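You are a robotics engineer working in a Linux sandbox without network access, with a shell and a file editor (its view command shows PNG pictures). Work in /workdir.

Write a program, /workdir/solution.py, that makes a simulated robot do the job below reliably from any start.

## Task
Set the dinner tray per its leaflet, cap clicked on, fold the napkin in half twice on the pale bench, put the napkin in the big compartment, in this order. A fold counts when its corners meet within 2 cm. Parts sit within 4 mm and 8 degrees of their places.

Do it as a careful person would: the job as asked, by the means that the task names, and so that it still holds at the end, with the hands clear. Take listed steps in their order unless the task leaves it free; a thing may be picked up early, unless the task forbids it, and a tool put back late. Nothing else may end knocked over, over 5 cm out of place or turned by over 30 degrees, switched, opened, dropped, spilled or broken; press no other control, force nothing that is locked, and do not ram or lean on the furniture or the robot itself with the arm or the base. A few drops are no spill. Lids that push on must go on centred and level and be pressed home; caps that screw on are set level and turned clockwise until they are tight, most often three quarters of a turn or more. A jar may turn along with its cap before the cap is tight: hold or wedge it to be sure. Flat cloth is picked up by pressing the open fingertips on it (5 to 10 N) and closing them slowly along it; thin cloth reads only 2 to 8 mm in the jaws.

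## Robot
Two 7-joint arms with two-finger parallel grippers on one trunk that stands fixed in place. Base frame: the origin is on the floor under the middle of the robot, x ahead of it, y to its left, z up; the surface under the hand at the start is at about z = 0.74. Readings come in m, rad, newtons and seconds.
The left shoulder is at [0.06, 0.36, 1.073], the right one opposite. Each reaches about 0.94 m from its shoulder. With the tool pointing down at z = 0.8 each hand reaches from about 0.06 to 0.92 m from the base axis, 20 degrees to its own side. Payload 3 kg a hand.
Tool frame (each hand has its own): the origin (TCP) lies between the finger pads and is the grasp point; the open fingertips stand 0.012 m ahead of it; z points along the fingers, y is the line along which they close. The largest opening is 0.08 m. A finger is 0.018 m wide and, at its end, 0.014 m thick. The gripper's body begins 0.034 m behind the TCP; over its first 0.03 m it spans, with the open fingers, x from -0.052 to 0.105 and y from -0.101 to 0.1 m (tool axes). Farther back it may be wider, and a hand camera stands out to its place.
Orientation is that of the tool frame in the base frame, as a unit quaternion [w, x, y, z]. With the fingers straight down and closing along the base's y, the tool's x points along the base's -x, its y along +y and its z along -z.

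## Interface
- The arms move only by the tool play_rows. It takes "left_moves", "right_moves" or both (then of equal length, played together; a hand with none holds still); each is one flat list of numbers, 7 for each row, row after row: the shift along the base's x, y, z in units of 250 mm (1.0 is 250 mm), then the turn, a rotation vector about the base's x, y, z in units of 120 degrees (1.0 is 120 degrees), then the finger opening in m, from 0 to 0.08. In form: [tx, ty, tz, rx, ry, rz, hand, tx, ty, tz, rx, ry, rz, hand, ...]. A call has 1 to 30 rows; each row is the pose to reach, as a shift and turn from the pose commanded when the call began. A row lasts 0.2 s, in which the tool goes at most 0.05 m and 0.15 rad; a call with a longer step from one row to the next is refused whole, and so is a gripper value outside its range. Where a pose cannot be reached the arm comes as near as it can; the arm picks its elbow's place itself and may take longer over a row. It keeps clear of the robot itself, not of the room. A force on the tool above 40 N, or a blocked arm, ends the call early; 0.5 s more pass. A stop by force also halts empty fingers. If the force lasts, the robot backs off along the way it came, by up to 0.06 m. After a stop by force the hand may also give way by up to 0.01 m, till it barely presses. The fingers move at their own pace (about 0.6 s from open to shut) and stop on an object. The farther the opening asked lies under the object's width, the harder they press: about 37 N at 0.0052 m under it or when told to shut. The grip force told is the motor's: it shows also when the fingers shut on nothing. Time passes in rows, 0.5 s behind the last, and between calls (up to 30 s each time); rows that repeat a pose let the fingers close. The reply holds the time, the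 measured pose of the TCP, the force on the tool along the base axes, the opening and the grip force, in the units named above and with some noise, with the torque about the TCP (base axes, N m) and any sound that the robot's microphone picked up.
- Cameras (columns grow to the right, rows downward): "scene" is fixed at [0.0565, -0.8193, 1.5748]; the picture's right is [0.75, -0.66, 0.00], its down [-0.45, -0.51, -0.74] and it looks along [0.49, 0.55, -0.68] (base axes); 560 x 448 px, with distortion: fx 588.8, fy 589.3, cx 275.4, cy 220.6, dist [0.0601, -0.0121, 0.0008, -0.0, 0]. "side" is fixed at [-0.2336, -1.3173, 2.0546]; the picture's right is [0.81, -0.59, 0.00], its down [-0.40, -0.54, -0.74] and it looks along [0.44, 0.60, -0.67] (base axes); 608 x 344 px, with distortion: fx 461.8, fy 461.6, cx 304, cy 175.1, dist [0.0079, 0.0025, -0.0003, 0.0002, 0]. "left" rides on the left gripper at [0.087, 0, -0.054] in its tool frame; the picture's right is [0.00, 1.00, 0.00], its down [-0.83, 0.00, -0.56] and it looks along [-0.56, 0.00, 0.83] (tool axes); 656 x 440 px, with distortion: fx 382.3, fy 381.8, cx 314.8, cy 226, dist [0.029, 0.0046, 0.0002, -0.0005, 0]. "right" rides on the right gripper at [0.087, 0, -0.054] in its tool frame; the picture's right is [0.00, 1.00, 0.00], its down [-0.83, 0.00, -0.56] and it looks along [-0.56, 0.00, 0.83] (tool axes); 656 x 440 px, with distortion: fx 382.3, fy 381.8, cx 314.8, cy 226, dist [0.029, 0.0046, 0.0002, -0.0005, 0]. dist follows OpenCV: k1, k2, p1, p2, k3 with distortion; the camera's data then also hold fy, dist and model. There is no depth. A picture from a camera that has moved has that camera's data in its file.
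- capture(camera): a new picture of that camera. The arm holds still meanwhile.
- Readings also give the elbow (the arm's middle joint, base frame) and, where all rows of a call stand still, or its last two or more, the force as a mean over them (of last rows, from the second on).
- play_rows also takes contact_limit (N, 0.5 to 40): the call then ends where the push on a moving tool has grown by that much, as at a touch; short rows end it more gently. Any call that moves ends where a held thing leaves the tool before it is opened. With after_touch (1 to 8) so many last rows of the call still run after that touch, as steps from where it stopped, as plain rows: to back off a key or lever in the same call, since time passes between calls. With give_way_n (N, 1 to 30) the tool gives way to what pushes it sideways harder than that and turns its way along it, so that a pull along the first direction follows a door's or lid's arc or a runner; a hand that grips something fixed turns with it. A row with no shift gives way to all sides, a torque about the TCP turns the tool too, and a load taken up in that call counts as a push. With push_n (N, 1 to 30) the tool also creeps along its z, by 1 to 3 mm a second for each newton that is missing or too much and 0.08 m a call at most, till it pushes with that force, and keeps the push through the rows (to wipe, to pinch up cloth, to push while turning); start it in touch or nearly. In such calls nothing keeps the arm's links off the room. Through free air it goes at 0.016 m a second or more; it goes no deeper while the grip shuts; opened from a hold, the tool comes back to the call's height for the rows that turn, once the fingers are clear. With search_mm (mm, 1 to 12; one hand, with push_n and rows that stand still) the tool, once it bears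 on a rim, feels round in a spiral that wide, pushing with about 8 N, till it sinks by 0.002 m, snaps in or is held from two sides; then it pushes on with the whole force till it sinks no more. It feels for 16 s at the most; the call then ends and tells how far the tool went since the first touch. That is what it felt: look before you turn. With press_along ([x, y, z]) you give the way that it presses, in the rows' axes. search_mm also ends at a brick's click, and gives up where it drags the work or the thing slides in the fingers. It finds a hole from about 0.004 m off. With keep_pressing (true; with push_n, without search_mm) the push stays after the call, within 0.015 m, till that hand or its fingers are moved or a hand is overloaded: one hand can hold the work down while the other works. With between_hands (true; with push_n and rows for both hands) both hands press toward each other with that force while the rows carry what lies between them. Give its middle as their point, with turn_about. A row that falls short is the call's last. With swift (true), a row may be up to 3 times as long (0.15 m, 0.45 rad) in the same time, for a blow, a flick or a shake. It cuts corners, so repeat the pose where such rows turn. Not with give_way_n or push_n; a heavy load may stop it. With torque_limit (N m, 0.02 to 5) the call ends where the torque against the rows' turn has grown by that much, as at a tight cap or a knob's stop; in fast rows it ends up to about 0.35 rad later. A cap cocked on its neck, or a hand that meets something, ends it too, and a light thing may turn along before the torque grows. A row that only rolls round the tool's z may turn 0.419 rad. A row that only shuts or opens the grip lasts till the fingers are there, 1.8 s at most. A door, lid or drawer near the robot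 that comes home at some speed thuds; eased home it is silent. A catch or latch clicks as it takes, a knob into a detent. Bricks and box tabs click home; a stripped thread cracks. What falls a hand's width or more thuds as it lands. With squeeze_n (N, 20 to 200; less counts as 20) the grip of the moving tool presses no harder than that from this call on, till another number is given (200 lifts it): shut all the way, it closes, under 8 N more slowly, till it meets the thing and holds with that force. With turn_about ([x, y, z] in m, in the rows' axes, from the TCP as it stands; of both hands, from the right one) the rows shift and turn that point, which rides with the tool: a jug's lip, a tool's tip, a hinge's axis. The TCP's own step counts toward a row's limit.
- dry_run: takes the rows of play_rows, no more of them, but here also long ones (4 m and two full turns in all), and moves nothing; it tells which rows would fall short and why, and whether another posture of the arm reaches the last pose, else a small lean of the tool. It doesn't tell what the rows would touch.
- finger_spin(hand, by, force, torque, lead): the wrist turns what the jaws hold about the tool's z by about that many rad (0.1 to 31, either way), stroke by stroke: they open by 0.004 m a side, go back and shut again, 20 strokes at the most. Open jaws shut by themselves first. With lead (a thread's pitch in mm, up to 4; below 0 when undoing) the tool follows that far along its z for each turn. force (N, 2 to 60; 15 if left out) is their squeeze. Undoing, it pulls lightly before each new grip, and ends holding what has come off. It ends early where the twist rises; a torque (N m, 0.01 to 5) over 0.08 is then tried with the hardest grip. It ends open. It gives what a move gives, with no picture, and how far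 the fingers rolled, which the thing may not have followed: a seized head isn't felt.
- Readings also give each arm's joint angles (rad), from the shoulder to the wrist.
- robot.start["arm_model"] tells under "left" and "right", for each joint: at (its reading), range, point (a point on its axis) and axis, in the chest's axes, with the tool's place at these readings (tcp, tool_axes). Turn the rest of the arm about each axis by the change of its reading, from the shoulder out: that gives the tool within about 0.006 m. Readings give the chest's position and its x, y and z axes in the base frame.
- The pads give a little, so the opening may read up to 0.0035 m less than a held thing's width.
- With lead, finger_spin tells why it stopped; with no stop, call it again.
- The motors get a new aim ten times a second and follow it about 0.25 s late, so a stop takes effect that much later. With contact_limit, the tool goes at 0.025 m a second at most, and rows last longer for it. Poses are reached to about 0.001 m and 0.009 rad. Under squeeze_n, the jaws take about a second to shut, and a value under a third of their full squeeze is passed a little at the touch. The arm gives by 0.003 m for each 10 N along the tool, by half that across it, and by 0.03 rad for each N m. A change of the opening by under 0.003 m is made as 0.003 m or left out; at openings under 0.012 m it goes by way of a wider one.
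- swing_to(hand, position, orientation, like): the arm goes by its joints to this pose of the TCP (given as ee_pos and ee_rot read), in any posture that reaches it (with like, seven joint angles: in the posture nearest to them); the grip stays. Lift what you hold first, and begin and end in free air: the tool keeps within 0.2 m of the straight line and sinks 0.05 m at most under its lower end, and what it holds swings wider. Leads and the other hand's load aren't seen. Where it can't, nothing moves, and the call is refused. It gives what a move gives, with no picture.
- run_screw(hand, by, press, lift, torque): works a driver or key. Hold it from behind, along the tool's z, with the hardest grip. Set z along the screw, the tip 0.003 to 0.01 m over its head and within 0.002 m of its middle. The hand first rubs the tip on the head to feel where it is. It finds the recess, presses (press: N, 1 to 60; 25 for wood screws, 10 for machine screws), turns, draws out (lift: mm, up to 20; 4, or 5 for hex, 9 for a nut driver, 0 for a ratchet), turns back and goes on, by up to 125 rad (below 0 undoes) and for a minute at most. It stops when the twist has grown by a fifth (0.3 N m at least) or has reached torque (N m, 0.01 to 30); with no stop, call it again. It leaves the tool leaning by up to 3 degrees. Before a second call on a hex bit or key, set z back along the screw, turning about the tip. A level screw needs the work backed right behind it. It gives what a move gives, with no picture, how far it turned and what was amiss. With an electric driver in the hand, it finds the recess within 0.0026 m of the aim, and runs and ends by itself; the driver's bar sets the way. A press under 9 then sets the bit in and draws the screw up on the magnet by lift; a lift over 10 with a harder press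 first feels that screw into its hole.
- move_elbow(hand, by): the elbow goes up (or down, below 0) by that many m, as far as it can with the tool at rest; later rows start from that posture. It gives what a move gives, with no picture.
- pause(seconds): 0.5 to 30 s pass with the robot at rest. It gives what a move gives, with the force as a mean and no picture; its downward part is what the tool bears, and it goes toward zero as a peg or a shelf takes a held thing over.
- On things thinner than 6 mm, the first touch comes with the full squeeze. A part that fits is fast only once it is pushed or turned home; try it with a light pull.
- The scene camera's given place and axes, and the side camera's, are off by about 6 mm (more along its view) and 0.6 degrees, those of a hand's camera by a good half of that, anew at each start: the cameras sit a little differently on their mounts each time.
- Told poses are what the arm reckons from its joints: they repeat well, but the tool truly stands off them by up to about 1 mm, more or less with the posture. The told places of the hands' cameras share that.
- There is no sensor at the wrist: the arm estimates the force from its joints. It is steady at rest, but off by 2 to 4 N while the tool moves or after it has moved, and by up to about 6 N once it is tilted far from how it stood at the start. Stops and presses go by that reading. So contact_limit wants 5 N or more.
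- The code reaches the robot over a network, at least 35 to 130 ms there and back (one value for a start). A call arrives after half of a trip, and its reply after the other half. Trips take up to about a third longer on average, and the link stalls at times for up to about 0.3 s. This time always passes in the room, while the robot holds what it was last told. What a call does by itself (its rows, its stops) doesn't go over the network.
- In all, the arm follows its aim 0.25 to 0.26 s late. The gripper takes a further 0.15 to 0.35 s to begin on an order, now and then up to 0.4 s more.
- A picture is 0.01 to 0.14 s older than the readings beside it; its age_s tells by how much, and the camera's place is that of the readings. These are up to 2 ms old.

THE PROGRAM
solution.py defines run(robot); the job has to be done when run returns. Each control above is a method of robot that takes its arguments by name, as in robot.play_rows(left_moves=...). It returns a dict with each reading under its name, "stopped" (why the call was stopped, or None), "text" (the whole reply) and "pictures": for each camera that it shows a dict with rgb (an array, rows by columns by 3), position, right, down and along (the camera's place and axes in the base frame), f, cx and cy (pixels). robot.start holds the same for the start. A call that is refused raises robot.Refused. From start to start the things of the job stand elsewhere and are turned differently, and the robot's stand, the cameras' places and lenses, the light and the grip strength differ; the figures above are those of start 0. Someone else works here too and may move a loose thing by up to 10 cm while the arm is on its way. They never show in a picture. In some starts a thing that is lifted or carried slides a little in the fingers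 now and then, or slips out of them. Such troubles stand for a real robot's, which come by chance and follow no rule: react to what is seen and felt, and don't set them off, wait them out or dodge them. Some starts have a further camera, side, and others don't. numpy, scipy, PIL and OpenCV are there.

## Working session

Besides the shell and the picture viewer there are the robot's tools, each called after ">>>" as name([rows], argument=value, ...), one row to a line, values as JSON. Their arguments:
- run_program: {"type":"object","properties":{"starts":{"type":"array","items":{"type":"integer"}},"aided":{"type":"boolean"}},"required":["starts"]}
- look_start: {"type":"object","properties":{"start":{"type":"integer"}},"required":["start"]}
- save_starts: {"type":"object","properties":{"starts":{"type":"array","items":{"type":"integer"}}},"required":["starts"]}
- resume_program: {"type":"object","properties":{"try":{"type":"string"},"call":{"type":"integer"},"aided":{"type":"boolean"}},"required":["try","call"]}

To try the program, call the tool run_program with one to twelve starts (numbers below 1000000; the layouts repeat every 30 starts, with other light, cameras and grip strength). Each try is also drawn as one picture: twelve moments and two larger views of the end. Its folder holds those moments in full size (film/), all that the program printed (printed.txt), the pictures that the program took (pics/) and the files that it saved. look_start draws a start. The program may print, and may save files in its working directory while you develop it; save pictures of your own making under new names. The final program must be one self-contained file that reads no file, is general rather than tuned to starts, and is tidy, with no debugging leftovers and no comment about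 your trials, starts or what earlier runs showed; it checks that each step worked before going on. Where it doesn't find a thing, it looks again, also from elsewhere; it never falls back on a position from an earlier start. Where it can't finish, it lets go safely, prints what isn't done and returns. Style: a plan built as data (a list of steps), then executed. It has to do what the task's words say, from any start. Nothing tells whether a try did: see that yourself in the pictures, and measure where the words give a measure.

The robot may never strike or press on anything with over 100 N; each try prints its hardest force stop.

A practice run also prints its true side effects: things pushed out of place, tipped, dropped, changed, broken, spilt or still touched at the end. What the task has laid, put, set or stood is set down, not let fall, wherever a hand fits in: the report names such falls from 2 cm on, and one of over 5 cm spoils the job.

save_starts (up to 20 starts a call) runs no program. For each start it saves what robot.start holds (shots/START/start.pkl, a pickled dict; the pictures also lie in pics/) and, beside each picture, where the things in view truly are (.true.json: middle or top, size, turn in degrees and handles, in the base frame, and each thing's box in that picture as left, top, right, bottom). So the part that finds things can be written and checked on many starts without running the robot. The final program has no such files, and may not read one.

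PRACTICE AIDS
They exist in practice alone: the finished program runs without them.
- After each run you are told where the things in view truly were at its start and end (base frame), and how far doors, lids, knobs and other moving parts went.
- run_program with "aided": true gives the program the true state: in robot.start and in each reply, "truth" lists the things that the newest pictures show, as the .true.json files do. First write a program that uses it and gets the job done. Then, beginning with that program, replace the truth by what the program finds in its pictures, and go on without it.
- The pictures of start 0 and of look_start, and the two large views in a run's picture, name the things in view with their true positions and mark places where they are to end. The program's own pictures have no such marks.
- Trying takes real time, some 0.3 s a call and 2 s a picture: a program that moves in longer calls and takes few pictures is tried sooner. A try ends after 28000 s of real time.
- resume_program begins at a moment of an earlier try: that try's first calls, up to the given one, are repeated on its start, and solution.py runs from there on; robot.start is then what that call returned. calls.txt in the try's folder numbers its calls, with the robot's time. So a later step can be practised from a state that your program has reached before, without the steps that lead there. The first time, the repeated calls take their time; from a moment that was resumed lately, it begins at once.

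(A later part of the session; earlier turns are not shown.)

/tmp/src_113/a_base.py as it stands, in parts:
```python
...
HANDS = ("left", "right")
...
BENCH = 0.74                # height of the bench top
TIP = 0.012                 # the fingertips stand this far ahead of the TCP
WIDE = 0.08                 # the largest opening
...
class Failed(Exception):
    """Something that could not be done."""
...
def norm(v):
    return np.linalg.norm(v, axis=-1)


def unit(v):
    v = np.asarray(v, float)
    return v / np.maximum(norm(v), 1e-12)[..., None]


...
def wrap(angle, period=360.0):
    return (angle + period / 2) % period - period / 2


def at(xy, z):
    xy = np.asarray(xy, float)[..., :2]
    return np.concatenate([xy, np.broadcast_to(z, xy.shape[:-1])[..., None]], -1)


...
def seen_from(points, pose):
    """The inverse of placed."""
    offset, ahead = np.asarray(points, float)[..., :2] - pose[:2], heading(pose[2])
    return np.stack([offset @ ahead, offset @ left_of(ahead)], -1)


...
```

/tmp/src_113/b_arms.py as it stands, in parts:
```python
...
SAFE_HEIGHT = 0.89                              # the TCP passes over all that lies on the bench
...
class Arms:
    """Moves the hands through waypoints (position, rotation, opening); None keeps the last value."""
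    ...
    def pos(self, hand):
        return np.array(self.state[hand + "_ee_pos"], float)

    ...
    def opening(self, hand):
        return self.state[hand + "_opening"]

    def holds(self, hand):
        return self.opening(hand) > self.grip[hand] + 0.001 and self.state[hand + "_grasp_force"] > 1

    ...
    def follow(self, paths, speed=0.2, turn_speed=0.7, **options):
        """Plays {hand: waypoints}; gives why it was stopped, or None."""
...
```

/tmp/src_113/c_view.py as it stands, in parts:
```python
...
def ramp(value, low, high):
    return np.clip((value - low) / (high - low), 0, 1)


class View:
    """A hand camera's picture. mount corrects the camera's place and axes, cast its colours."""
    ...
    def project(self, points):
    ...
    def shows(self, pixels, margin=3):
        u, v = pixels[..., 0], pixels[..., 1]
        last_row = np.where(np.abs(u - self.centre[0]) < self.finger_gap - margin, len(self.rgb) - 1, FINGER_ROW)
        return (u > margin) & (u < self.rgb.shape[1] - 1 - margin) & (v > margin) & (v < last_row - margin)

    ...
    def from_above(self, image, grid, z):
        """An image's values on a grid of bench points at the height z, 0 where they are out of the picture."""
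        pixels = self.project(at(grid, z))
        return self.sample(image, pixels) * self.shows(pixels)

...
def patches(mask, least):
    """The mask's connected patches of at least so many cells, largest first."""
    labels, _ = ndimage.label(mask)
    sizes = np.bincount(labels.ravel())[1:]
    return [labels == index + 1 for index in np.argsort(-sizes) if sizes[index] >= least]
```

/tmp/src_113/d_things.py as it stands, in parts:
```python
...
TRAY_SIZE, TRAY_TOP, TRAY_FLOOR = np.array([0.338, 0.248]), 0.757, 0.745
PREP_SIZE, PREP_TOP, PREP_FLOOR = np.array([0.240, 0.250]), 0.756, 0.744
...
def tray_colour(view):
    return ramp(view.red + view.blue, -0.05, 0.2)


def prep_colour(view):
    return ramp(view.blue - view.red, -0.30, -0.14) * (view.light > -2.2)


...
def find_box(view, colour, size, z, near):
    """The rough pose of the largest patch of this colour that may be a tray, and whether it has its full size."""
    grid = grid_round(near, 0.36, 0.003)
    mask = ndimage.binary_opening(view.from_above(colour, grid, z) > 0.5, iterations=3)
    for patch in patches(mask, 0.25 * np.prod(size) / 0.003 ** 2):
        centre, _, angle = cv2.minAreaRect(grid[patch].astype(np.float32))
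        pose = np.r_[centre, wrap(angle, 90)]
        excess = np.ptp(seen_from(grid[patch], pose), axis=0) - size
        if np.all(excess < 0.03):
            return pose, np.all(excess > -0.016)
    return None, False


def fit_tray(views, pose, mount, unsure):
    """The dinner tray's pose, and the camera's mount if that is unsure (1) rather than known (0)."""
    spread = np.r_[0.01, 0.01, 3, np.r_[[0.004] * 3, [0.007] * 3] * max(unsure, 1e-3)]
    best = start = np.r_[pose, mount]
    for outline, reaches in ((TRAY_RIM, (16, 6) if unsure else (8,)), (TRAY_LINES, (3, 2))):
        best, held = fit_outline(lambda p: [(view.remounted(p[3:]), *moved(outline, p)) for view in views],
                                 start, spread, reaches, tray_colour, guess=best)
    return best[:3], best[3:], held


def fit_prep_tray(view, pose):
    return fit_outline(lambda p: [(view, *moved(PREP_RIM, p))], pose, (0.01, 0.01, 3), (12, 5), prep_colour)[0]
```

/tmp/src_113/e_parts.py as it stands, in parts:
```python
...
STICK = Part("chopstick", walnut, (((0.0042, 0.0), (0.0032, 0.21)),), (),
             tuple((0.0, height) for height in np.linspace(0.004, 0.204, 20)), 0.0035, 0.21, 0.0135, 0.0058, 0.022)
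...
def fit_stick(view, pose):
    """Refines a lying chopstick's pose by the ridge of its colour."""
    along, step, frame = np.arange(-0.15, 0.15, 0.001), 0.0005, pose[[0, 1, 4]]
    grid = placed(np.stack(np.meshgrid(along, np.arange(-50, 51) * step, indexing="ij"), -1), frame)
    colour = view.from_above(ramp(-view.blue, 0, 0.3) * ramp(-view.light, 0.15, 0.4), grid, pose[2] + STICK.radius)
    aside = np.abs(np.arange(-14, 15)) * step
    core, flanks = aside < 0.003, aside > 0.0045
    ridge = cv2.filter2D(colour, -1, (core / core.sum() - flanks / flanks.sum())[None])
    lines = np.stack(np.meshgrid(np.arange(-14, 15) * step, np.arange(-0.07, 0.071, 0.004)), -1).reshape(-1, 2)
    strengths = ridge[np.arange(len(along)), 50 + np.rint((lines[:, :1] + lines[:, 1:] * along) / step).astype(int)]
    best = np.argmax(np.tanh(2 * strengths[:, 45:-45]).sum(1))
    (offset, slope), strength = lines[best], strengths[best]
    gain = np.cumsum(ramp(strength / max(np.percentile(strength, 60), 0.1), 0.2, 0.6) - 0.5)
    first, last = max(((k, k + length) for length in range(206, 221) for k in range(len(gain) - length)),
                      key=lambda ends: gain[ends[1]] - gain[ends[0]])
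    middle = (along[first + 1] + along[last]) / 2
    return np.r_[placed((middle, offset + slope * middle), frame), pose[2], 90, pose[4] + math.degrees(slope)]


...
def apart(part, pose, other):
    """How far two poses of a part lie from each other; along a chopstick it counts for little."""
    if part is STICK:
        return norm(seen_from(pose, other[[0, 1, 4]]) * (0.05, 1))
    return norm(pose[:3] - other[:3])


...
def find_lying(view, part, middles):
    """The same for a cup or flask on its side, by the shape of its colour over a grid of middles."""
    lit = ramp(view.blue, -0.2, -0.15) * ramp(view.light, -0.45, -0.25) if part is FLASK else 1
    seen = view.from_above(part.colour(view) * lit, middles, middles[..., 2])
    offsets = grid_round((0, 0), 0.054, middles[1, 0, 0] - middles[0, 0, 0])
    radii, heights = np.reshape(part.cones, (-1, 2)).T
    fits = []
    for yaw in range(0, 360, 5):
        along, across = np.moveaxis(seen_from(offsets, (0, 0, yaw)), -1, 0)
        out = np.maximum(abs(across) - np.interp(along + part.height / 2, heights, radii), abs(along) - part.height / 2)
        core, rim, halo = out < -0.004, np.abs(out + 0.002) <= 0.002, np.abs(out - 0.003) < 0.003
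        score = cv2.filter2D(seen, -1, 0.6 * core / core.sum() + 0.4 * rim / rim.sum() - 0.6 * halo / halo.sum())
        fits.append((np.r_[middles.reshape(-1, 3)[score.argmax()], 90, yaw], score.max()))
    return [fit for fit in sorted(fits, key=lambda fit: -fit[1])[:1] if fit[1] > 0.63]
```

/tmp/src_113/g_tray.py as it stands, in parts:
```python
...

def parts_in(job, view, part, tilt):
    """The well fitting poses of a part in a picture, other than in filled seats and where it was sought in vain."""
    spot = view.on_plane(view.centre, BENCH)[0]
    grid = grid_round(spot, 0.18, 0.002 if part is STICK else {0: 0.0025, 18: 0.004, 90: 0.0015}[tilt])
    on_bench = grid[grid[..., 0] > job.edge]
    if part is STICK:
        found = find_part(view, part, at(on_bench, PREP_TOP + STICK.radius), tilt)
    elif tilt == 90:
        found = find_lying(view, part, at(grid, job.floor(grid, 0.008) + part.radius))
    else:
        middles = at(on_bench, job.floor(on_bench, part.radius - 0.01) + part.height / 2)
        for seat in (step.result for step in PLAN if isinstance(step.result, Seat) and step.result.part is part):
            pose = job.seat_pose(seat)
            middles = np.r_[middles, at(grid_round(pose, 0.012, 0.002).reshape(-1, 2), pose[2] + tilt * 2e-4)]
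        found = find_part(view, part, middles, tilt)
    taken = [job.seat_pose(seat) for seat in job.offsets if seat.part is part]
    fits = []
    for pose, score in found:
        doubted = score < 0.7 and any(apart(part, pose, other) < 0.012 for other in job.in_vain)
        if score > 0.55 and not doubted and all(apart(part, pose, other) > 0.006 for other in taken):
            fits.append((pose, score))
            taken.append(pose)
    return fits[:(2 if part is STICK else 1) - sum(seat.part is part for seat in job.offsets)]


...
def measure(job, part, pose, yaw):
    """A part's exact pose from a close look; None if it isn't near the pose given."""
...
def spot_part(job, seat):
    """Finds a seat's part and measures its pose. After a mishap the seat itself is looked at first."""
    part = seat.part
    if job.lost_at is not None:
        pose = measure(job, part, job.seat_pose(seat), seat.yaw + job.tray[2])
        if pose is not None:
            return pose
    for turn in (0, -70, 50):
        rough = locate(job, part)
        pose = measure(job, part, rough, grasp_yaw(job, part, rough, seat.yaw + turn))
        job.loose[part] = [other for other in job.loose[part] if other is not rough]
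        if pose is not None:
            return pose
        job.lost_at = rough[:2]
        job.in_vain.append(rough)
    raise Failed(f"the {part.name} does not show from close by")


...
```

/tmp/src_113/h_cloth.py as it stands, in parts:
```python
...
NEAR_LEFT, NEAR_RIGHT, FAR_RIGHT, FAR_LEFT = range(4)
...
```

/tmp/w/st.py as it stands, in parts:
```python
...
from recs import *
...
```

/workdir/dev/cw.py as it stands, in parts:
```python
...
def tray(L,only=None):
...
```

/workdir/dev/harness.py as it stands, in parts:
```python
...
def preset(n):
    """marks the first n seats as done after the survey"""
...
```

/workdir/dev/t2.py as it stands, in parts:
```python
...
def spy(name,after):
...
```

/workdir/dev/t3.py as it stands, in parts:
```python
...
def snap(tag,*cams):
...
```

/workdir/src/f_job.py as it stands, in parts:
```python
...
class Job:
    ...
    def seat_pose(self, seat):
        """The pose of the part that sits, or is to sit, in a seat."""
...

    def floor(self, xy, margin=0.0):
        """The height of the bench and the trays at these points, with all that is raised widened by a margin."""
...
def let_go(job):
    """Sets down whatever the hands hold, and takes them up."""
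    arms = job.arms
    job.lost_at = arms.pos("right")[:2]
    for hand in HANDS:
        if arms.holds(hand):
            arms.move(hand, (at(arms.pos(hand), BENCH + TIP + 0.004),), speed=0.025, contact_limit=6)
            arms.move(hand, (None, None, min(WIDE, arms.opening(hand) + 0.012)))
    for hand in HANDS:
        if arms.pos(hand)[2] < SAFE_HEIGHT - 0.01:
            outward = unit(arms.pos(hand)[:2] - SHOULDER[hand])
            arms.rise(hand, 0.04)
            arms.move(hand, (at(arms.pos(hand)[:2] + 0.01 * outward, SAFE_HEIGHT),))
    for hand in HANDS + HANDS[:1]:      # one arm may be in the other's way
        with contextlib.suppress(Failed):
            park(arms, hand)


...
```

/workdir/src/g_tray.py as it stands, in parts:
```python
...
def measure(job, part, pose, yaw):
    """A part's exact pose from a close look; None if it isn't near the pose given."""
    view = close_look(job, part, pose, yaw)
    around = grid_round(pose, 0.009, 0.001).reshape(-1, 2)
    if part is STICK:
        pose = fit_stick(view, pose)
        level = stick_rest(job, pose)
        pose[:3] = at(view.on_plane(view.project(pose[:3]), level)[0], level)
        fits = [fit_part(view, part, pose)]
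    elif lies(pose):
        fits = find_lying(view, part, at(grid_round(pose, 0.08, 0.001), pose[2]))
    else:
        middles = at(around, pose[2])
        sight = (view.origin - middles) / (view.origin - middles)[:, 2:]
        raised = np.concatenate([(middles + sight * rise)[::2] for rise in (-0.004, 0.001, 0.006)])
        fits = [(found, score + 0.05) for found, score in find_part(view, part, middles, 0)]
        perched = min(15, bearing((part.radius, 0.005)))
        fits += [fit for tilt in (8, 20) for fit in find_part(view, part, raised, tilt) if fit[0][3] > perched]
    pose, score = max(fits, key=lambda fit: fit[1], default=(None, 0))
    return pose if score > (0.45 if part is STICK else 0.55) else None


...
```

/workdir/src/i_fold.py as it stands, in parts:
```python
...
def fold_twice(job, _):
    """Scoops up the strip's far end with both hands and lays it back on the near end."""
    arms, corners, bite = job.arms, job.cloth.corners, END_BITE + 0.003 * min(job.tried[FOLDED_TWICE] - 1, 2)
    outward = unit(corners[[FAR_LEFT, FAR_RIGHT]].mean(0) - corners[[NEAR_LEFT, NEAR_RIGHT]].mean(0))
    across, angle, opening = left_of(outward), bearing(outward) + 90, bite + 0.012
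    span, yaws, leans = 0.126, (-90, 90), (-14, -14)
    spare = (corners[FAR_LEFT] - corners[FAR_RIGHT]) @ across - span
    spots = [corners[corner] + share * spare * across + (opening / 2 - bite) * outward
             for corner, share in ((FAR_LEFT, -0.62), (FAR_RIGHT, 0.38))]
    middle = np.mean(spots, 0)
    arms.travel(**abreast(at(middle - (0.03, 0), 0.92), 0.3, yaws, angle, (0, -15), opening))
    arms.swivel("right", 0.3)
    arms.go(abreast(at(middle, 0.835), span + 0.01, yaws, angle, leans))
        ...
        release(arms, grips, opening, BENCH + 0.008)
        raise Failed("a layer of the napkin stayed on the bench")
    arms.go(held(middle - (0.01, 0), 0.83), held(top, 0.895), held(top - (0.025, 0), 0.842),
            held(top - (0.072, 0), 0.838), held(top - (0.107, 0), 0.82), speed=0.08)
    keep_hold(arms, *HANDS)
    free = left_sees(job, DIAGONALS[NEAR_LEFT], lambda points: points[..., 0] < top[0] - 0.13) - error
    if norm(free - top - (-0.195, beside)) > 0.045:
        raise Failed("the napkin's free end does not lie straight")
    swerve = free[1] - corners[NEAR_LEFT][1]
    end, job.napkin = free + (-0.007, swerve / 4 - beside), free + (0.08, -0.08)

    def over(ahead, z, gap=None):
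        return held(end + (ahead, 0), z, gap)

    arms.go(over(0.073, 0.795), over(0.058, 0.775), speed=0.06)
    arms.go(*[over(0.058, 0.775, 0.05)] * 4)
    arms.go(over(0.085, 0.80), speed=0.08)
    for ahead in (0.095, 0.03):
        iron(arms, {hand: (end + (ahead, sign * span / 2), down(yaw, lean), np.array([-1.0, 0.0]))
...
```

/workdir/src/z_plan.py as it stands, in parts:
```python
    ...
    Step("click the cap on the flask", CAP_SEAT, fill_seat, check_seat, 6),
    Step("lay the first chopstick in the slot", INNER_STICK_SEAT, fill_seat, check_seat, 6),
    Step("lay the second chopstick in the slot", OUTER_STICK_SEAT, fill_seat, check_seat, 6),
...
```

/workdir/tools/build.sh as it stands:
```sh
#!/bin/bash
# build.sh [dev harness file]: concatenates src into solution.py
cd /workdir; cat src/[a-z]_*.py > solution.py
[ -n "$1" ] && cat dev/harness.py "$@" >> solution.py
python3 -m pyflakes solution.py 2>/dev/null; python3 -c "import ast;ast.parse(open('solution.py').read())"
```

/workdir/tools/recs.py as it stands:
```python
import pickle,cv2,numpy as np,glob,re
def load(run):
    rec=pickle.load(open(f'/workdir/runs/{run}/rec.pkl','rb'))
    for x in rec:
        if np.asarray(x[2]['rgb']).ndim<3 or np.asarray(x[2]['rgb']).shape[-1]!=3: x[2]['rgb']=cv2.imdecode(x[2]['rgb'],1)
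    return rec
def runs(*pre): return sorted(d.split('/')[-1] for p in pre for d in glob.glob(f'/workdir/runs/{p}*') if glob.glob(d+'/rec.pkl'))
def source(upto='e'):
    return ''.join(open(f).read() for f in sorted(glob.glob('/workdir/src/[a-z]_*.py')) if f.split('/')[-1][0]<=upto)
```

```bash
cd /workdir; python3 - <<'E'
import re
p='src/d_things.py'; s=open(p).read()
old=s[s.index("    for patch in patches(mask, 0.25 * np.prod(size)"):s.index("def fit_tray(")]
new='''
    def boxed(patch):
        centre, _, angle = cv2.minAreaRect(grid[patch].astype(np.float32))
        pose = np.r_[centre, wrap(angle, 90)]
        return pose, np.ptp(seen_from(grid[patch], pose), axis=0) - size

    for patch in patches(mask, 0.25 * np.prod(size) / 0.003 ** 2):
        for strip in patches(mask & ~patch, 60):      # what lies on the tray may cut strips off it
            if boxed(patch)[1].min() < -0.016 and boxed(patch | strip)[1].max() < 0.02:
                patch = patch | strip
        pose, excess = boxed(patch)
        if excess.max() < 0.03:
            return pose, excess.min() > -0.016
    return None, False


'''
open(p,'w').write(s.replace(old,new))
p='src/e_parts.py'; s=open(p).read()
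s=s.replace("""    colour = view.from_above(ramp(-view.blue, 0, 0.3) * ramp(-view.light, 0.15, 0.4), grid, pose[2] + STICK.radius)
""","""    brown = ramp(-view.blue, 0, 0.3) * ramp(view.red, 0.12, 0.2) * ramp(-view.light, 0.15, 0.4)
    colour = view.from_above(brown, grid, pose[2] + STICK.radius)
""")
open(p,'w').write(s)
p='src/g_tray.py'; s=open(p).read()
s=s.replace("at(on_bench, PREP_TOP + STICK.radius), tilt)","at(on_bench, job.floor(on_bench, 0.06) + STICK.radius), tilt)")
s=s.replace("""        pose = measure(job, part, job.seat_pose(seat), seat.yaw + job.tray[2])
        if pose is not None:
            return pose
""","""        pose = measure(job, part, job.seat_pose(seat), seat.yaw + job.tray[2])
        if pose is not None and is_loose(job, part, pose):
            return pose
""")
s=s.replace('''def parts_in(job, view, part, tilt):''','''def is_loose(job, part, pose):
    return all(apart(part, pose, job.seat_pose(seat)) > 0.006 for seat in job.offsets if seat.part is part)


def parts_in(job, view, part, tilt):''')
s=s.replace('''    taken = [job.seat_pose(seat) for seat in job.offsets if seat.part is part]
    fits = []
''','''    fits = []
''').replace('''        if score > 0.55 and not doubted and all(apart(part, pose, other) > 0.006 for other in taken):
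            fits.append((pose, score))
            taken.append(pose)
''','''        repeated = any(apart(part, pose, other) < 0.006 for other, _ in fits)
        if score > 0.55 and is_loose(job, part, pose) and not doubted and not repeated:
            fits.append((pose, score))
''')
open(p,'w').write(s)
p='src/i_fold.py'; s=open(p).read()
s=s.replace('''    swerve = free[1] - corners[NEAR_LEFT][1]
    end, job.napkin = free + (-0.007, swerve / 4 - beside), free + (0.08, -0.08)
''','''    end, job.napkin = free - (0.011, beside), free + (0.08, -0.08)
''')
open(p,'w').write(s)
E
cat > /tmp/w/pt3.py <<'E'
import sys; sys.path.insert(0,'/workdir/tools')
from recs import *
exec(source('z'))
np.set_printoptions(linewidth=200,suppress=True,precision=1)
res=[]
for f in sorted(glob.glob('/tmp/w/c_*.pkl')):
    S=pickle.load(open(f,'rb'))['survey']
    x=S[0]; v=View(dict(x[2],rgb=cv2.imdecode(x[2]['rgb'],1)),x[4]['mount'],x[4]['cast'],x[4]['right_opening'])
    if not find_box(v,tray_colour(v),TRAY_SIZE,TRAY_TOP,(.56,-.5))[1]: print(f,'dinner not whole')
    x=S[9] if S[9][0]=='look_down_on' else S[10]
    v=View(dict(x[2],rgb=cv2.imdecode(x[2]['rgb'],1)),x[4]['mount'],x[4]['cast'],x[4]['right_opening'])
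    t=[t for t in x[3] or [] if 'prep' in t['name']][0]
    p,w=find_box(v,prep_colour(v),PREP_SIZE,TRAY_TOP,(.47,.08))
    q=fit_prep_tray(v,p); e=np.r_[(q[:2]-t['centre'][:2])*1000,wrap(q[2]-t['yaw'],90)]; res.append(e)
    if not w or norm(e)>4: print(f[9:-4],w,e)
print(np.mean(res,0),np.std(res,0))
E
python3 /tmp/w/pt3.py; python3 /tmp/w/st.py | grep "^   z\|^[0-9]" | cut -c1-110
```

```text
082_start8 True [-0.6  9.2  0.5]
110_start41 True [0.6 7.3 0.6]
113_start41 True [0.7 4.9 0.5]
[ 0.4 -0.1 -0. ] [1.1 1.9 0.4]
36 look_down_on [ 0.377 -0.204  0.743] {'size': [0.21, 0.007, 0.007], 'yaw': -90.0, 'tilt': 0, 'foot_top_z': [
   z 0.7595 [(array([ 0.372, -0.211,  0.76 , 90.   , 89.761]), 0.64)]
   z 0.7434999999999999 [(array([ 0.376, -0.206,  0.743, 90.   , 89.656]), 0.95)]
47 look_down_on [ 0.377 -0.204  0.743] 
   z 0.7595 []
   z 0.7434999999999999 []
48 look_down_on [ 0.377 -0.204  0.743] 
   z 0.7595 [(array([ 0.377, -0.21 ,  0.76 , 90.   , 89.656]), 0.59)]
   z 0.7434999999999999 [(array([ 0.376, -0.206,  0.743, 90.   , 89.656]), 0.93)]
54 look_down_on [ 0.377 -0.204  0.743] 
   z 0.7595 [(array([ 0.38 , -0.215,  0.76 , 90.   , 89.531]), 0.64)]
   z 0.7434999999999999 [(array([ 0.377, -0.206,  0.743, 90.   , 89.531]), 0.93)]
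55 close_look [ 0.377 -0.204  0.743] 
   z 0.7595 [(array([ 0.375, -0.211,  0.76 , 90.   , 89.885]), 0.5)]
   z 0.7434999999999999 [(array([ 0.376, -0.206,  0.743, 90.   , 89.885]), 0.89)]
65 look_down_on [ 0.377 -0.204  0.743] 
   z 0.7595 [(array([ 0.38 , -0.214,  0.76 , 90.   , 89.656]), 0.64)]
   z 0.7434999999999999 [(array([ 0.377, -0.205,  0.743, 90.   , 89.656]), 0.95)]
66 close_look [ 0.377 -0.204  0.743] 
   z 0.7595 [(array([ 0.375, -0.211,  0.76 , 90.   , 89.656]), 0.52)]
   z 0.7434999999999999 [(array([ 0.377, -0.206,  0.743, 90.   , 89.656]), 0.86)]
```

```bash
cd /workdir; cat > /tmp/w/st3.py <<'E'
import sys; sys.path.insert(0,'/workdir/tools')
from recs import *
src=source('z')
G={}; exec(src,G); O={}; exec(src.replace(" * ramp(view.red, 0.12, 0.2) * ramp(-view.light, 0.15"," * ramp(-view.light, 0.15"),O)
exec(src)
np.set_printoptions(linewidth=200,suppress=True,precision=1)
res=[]
for f in sorted(glob.glob('/tmp/w/c_079*.pkl')+glob.glob('/tmp/w/c_115*.pkl')+glob.glob('/tmp/w/c_080*.pkl')):
    for x in pickle.load(open(f,'rb'))['sticks']:
        if 'mount' not in x[4]: continue
        v=View(dict(x[2],rgb=cv2.imdecode(x[2]['rgb'],1)),x[4]['mount'],x[4]['cast'],x[4]['right_opening'])
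        for t in x[3]:
            c=np.array(t['centre'])
            if 'chopstick' not in t['name'] or 'rest' in t['name'] or not v.shows(v.project(c+[[0,.1,0],[0,-.1,0]])).all(): continue
            p0=np.r_[c+(.002,.003,0),90,t['yaw']%180]
            a,b=(D['fit_part'](v,D['STICK'],p0) for D in(O,G))
            r=np.r_[c[1]<-.3,x[0]=='close_look',(a[0][:2]-c[:2])*1000,a[1],(b[0][:2]-c[:2])*1000,b[1]]; res.append(r)
            if norm(r[2:4]-r[5:7])>1.2 or b[1]<.5: print(f[9:-4],r)
res=np.array(res); np.set_printoptions(precision=2)
for k in(0,1):
  for j in(0,1):
    q=res[(res[:,0]==k)&(res[:,1]==j)]
    if len(q): print(k,j,len(q),q.mean(0)[2:],q.std(0)[2:],q.min(0)[[4,7]])
E
python3 /tmp/w/st3.py
```

```text
Traceback (most recent call last):
  File "/tmp/w/st3.py", line 13, in <module>
    c=np.array(t['centre'])
               ~^^^^^^^^^^
KeyError: 'centre'
```

```bash
cd /workdir; sed -i "s/c=np.array(t\['centre'\])/c=np.array(t.get('centre',[0,0,0]))/" /tmp/w/st3.py; python3 /tmp/w/st3.py
```

```text
079_start115 [ 1.   0.  -3.4  1.   0.6  1.   0.   0.7]
079_start63 [ 1.   1.  -0.1 -1.   0.5 -0.1 -1.   0.5]
080_start6 [ 1.   1.   0.5 -0.5  0.9  0.5  1.5  0.8]
0 1 51 [ 0.1  -0.46  0.81  0.14 -0.41  0.81] [1.14 1.35 0.04 1.1  1.31 0.04] [0.67 0.69]
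1 0 72 [ 0.58 -0.42  0.78  0.6  -0.42  0.78] [2.   1.75 0.09 1.94 1.72 0.09] [0.57 0.57]
1 1 82 [ 0.24 -0.88  0.78  0.23 -0.87  0.78] [1.36 1.39 0.08 1.36 1.4  0.08] [0.49 0.49]
```

```bash
cd /workdir; for r in 114 113 112 111 110 109; do python3 tools/vec.py $r | cut -c1-40; done | tr '\n' ';' | sed 's/ \[\[[^ ]*;/;/g' | cut -c1-2500; grep -n "near, far = near" runs/10[0-9]_start*/solution.py runs/09*/solution.py | sed 's/_start[0-9]*\/solution.py:[0-9]*:/ /' | sort -u | cut -c1-150
```

```text
114_s32;114_s33;114_s34;114_s35;114_s36;114_s37;114_s38;114_s39;114_s42;114_s44;114_s47;114_s50 [[7,-11,-2],[4,-8,-1]];113_s32 [[4,-11,3],[4,-8,-2]];113_s33 [[9,-13,3],[3,-6,-1]];113_s36 [[5,-10,1],[3,-6,-1]];113_s38 [[6,-10,-3],[2,-6,-1]];113_s39 [[6,-11,0],[3,-5,-1]];113_s41 [[8,-10,0],[4,-6,-1]];113_s44 [[5,-11,1],[3,-6,-1]];113_s47 [[20,-23,9],[7,-8,-2]];113_s50 [[0,-11,-8],[3,-8,-1]];112_s36;111_s38;110_s32 [[4,-11,4],[4,-10,0]];110_s34 [[6,-9,-6],[2,-6,-1]];110_s36 [[3,-10,1],[4,-6,-1]];110_s37 [[5,-7,-3],[3,-7,-1]];110_s38 [[14,-9,0],[2,-7,-1]];110_s39 [[4,-10,0],[2,-6,-1]];110_s41 [[4,-10,1],[3,-6,-1]];110_s42 [[6,-10,14],[34,-11,-2]];110_s44 [[4,-11,0],[3,-7,-1]];110_s47 [[2,-13,6],[6,-8,-1]];110_s50 [[2,-11,-3],[3,-7,-1]];109_s32 [[3,-13,6],[5,-9,-1]];109_s33 [[3,-12,1],[3,-6,-1]];109_s34 [[6,-8,-2],[4,-6,-1]];109_s35 [[11,-9,0],[9,-6,-2]];109_s36 [[3,-11,1],[2,-6,-1]];109_s37 [[6,-9,-1],[3,-6,-1]];109_s38 [[5,-10,-8],[4,-8,-1]];109_s39 [[5,-9,-1],[4,-6,-1]];109_s41 [[8,-8,-2],[4,-6,-1]];109_s42 [[5,-12,4],[6,-8,0]];109_s44 [[13,-7,-3],[2,-7,0]];109_s50 [[2,-10,-7],[4,-6,-1]];
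runs/109     near, far = near + 0.008 * ahead, far - 0.02 * ahead
```

```bash
cd /workdir; python3 - <<'E'
p='src/f_job.py'; s=open(p).read()
old=s[s.index("    for hand in HANDS:\n        if arms.holds(hand):"):s.index("    for hand in HANDS:\n        if arms.pos(hand)[2] < SAFE_HEIGHT - 0.01")]
new='''    if holding := [hand for hand in HANDS if arms.holds(hand)]:
        arms.follow({hand: [(at(arms.pos(hand), BENCH + TIP + 0.004),)] for hand in holding}, speed=0.025, contact_limit=6)
        arms.follow({hand: [(None, None, min(WIDE, arms.opening(hand) + 0.012))] for hand in holding})
'''
open(p,'w').write(s.replace(old,new))
p='src/i_fold.py'; s=open(p).read()
s=s.replace('''    outward = unit(corners[[FAR_LEFT, FAR_RIGHT]].mean(0) - corners[[NEAR_LEFT, NEAR_RIGHT]].mean(0))
''','''    if job.cloth.sides[FAR_LEFT] < 0.26:
        raise Failed("the napkin no longer lies as a strip")
    outward = unit(corners[[FAR_LEFT, FAR_RIGHT]].mean(0) - corners[[NEAR_LEFT, NEAR_RIGHT]].mean(0))
''')
open(p,'w').write(s)
E
cat src/h_cloth.py; cat > dev/x.py <<'E'
preset(7)
spy('iron',lambda r,*a: snap('iron','left'))
spy('hang_over',lambda r,*a: print('HANG'))
_g=Arms.go
def _go(self,*poses,**k):
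    _g(self,*poses,**k)
    if sys._getframe(1).f_code.co_name=='fold_twice' and len(poses)==4 and not k: snap('released','left')
Arms.go=_go
E
tools/build.sh dev/t2.py dev/t3.py dev/x.py | grep -v "may be undefined\|imported but\|redefinition"
```

```text
# ---------------------------------------------------------------- seeing the napkin

NAPKIN = 0.32               # the length of its side
CLOTH = BENCH + 0.004       # the height at which its edges lie
DIAGONALS = np.array([[-1, 1], [-1, -1], [1, -1], [1, 1]]) / math.sqrt(2)
NEAR_LEFT, NEAR_RIGHT, FAR_RIGHT, FAR_LEFT = range(4)


def disc(size):
    return cv2.getStructuringElement(cv2.MORPH_ELLIPSE, (size, size))


class Cloth:
    """The napkin in one picture: the points that it covers, a mm apart, and its four outermost corners."""

    def __init__(self, view, within, z=CLOTH):
        grid = grid_round(view.on_plane(view.centre, BENCH)[0], 0.33, 0.001)
        yellow = view.from_above(-view.blue * (view.red > 0.05) * (view.red < 0.6), grid, z)
        body = cv2.morphologyEx(np.uint8((yellow > 0.7) & within(grid)), cv2.MORPH_OPEN, disc(3))
        line = cv2.morphologyEx(view.from_above(-view.blue, grid, z), cv2.MORPH_TOPHAT, disc(7)) > 0.07
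        hem = line & (yellow > 0.3) & within(grid) & (cv2.dilate(body, disc(25)) > 0)     # beyond a white stripe
        mask = ndimage.binary_fill_holes(cv2.morphologyEx(body | hem, cv2.MORPH_CLOSE, disc(17)))
        found = patches(cv2.morphologyEx(np.uint8(mask), cv2.MORPH_OPEN, disc(5)), 2500)
        if not found:
            raise Failed("the napkin is not in the picture")
        self.view, self.points = view, grid[found[0]]
        self.whole = view.shows(view.project(at(self.points, z)), 5).all()
        self.area = len(self.points) * 0.001 ** 2
        self.yaw = wrap(cv2.minAreaRect(self.points.astype(np.float32))[2], 90)
        self.corners = np.array([self.outermost(placed(way, (0, 0, self.yaw))) for way in DIAGONALS])
        self.middle = self.corners.mean(0)
        self.sides = norm(np.roll(self.corners, -1, 0) - self.corners)      # from each corner to the next

    def outermost(self, way):
        reach = self.points @ way
        tip = self.points[reach > reach.max() - 0.002].mean(0)
        return tip + 0.004 * np.asarray(way)

    def centred(self, spot, leftward):
        """A spot near the open napkin's middle line, put right on it by the stripe that runs beside that line."""
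        steps = np.arange(-0.026, 0.016, 0.0005)
        grid = spot + steps[:, None, None] * leftward + np.linspace(-0.005, 0.005, 6)[:, None] * left_of(leftward)
        blue = self.view.from_above(self.view.blue, grid, BENCH + 0.002).mean(1)
        white = np.maximum(blue - np.median(blue) - 0.15, 0)
        return spot + (np.average(steps, weights=white) + 0.0045) * leftward if white.max() > 0.15 else spot

    def middle_line(self):
        """The near and the far end of the open napkin's middle line."""
        ahead, spot = heading(self.yaw), self.corners[[NEAR_LEFT, NEAR_RIGHT]].mean(0)
        track = [spot := self.centred(spot + step * ahead, left_of(ahead)) for step in (0.02, 0.07, 0.07, 0.07, 0.055)]
        line = (*track[0], bearing(track[-1] - track[0]))
        along, aside = seen_from(self.points, line).T
        along = along[np.abs(aside) < 0.01]
        return placed(((along.min(), 0), (along.max(), 0)), line)


def on_bench(job):
    return lambda points: points[..., 0] > job.edge + 0.002


def see_napkin(job, hand, height, z=CLOTH):
    """Looks straight down on the napkin where it was last seen or laid; if it isn't there, all over the bench."""
    spots = [] if job.napkin is None else [job.napkin]
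    for spot in spots + [placed(offset, job.prep) for offset in ((0.18, 0.12), (0.05, -0.3), (0.2, -0.1), (0.0, 0.1))]:
        for _ in range(2):
            waypoint = looking_at(spot + (0.125 * height, 0), height, *((-45, 25) if hand == "left" else (0, 34)))
            try:
                cloth = Cloth(job.look(hand, waypoint), on_bench(job), z)
            except Failed:
                break
            job.napkin = spot = cloth.middle
            if cloth.whole:
                return cloth
            height = max(height, 0.43)
    raise Failed("the napkin is nowhere to be seen")
```

```bash
cd /workdir; sed -i 's/job.cloth.sides\[FAR_LEFT\] < 0.26/job.cloth.sides[FAR_LEFT] < 0.23/' src/i_fold.py; tools/build.sh dev/t2.py dev/t3.py dev/x.py | grep -v "may be undefined\|imported but\|redefinition"
```

```text
(no output)
```

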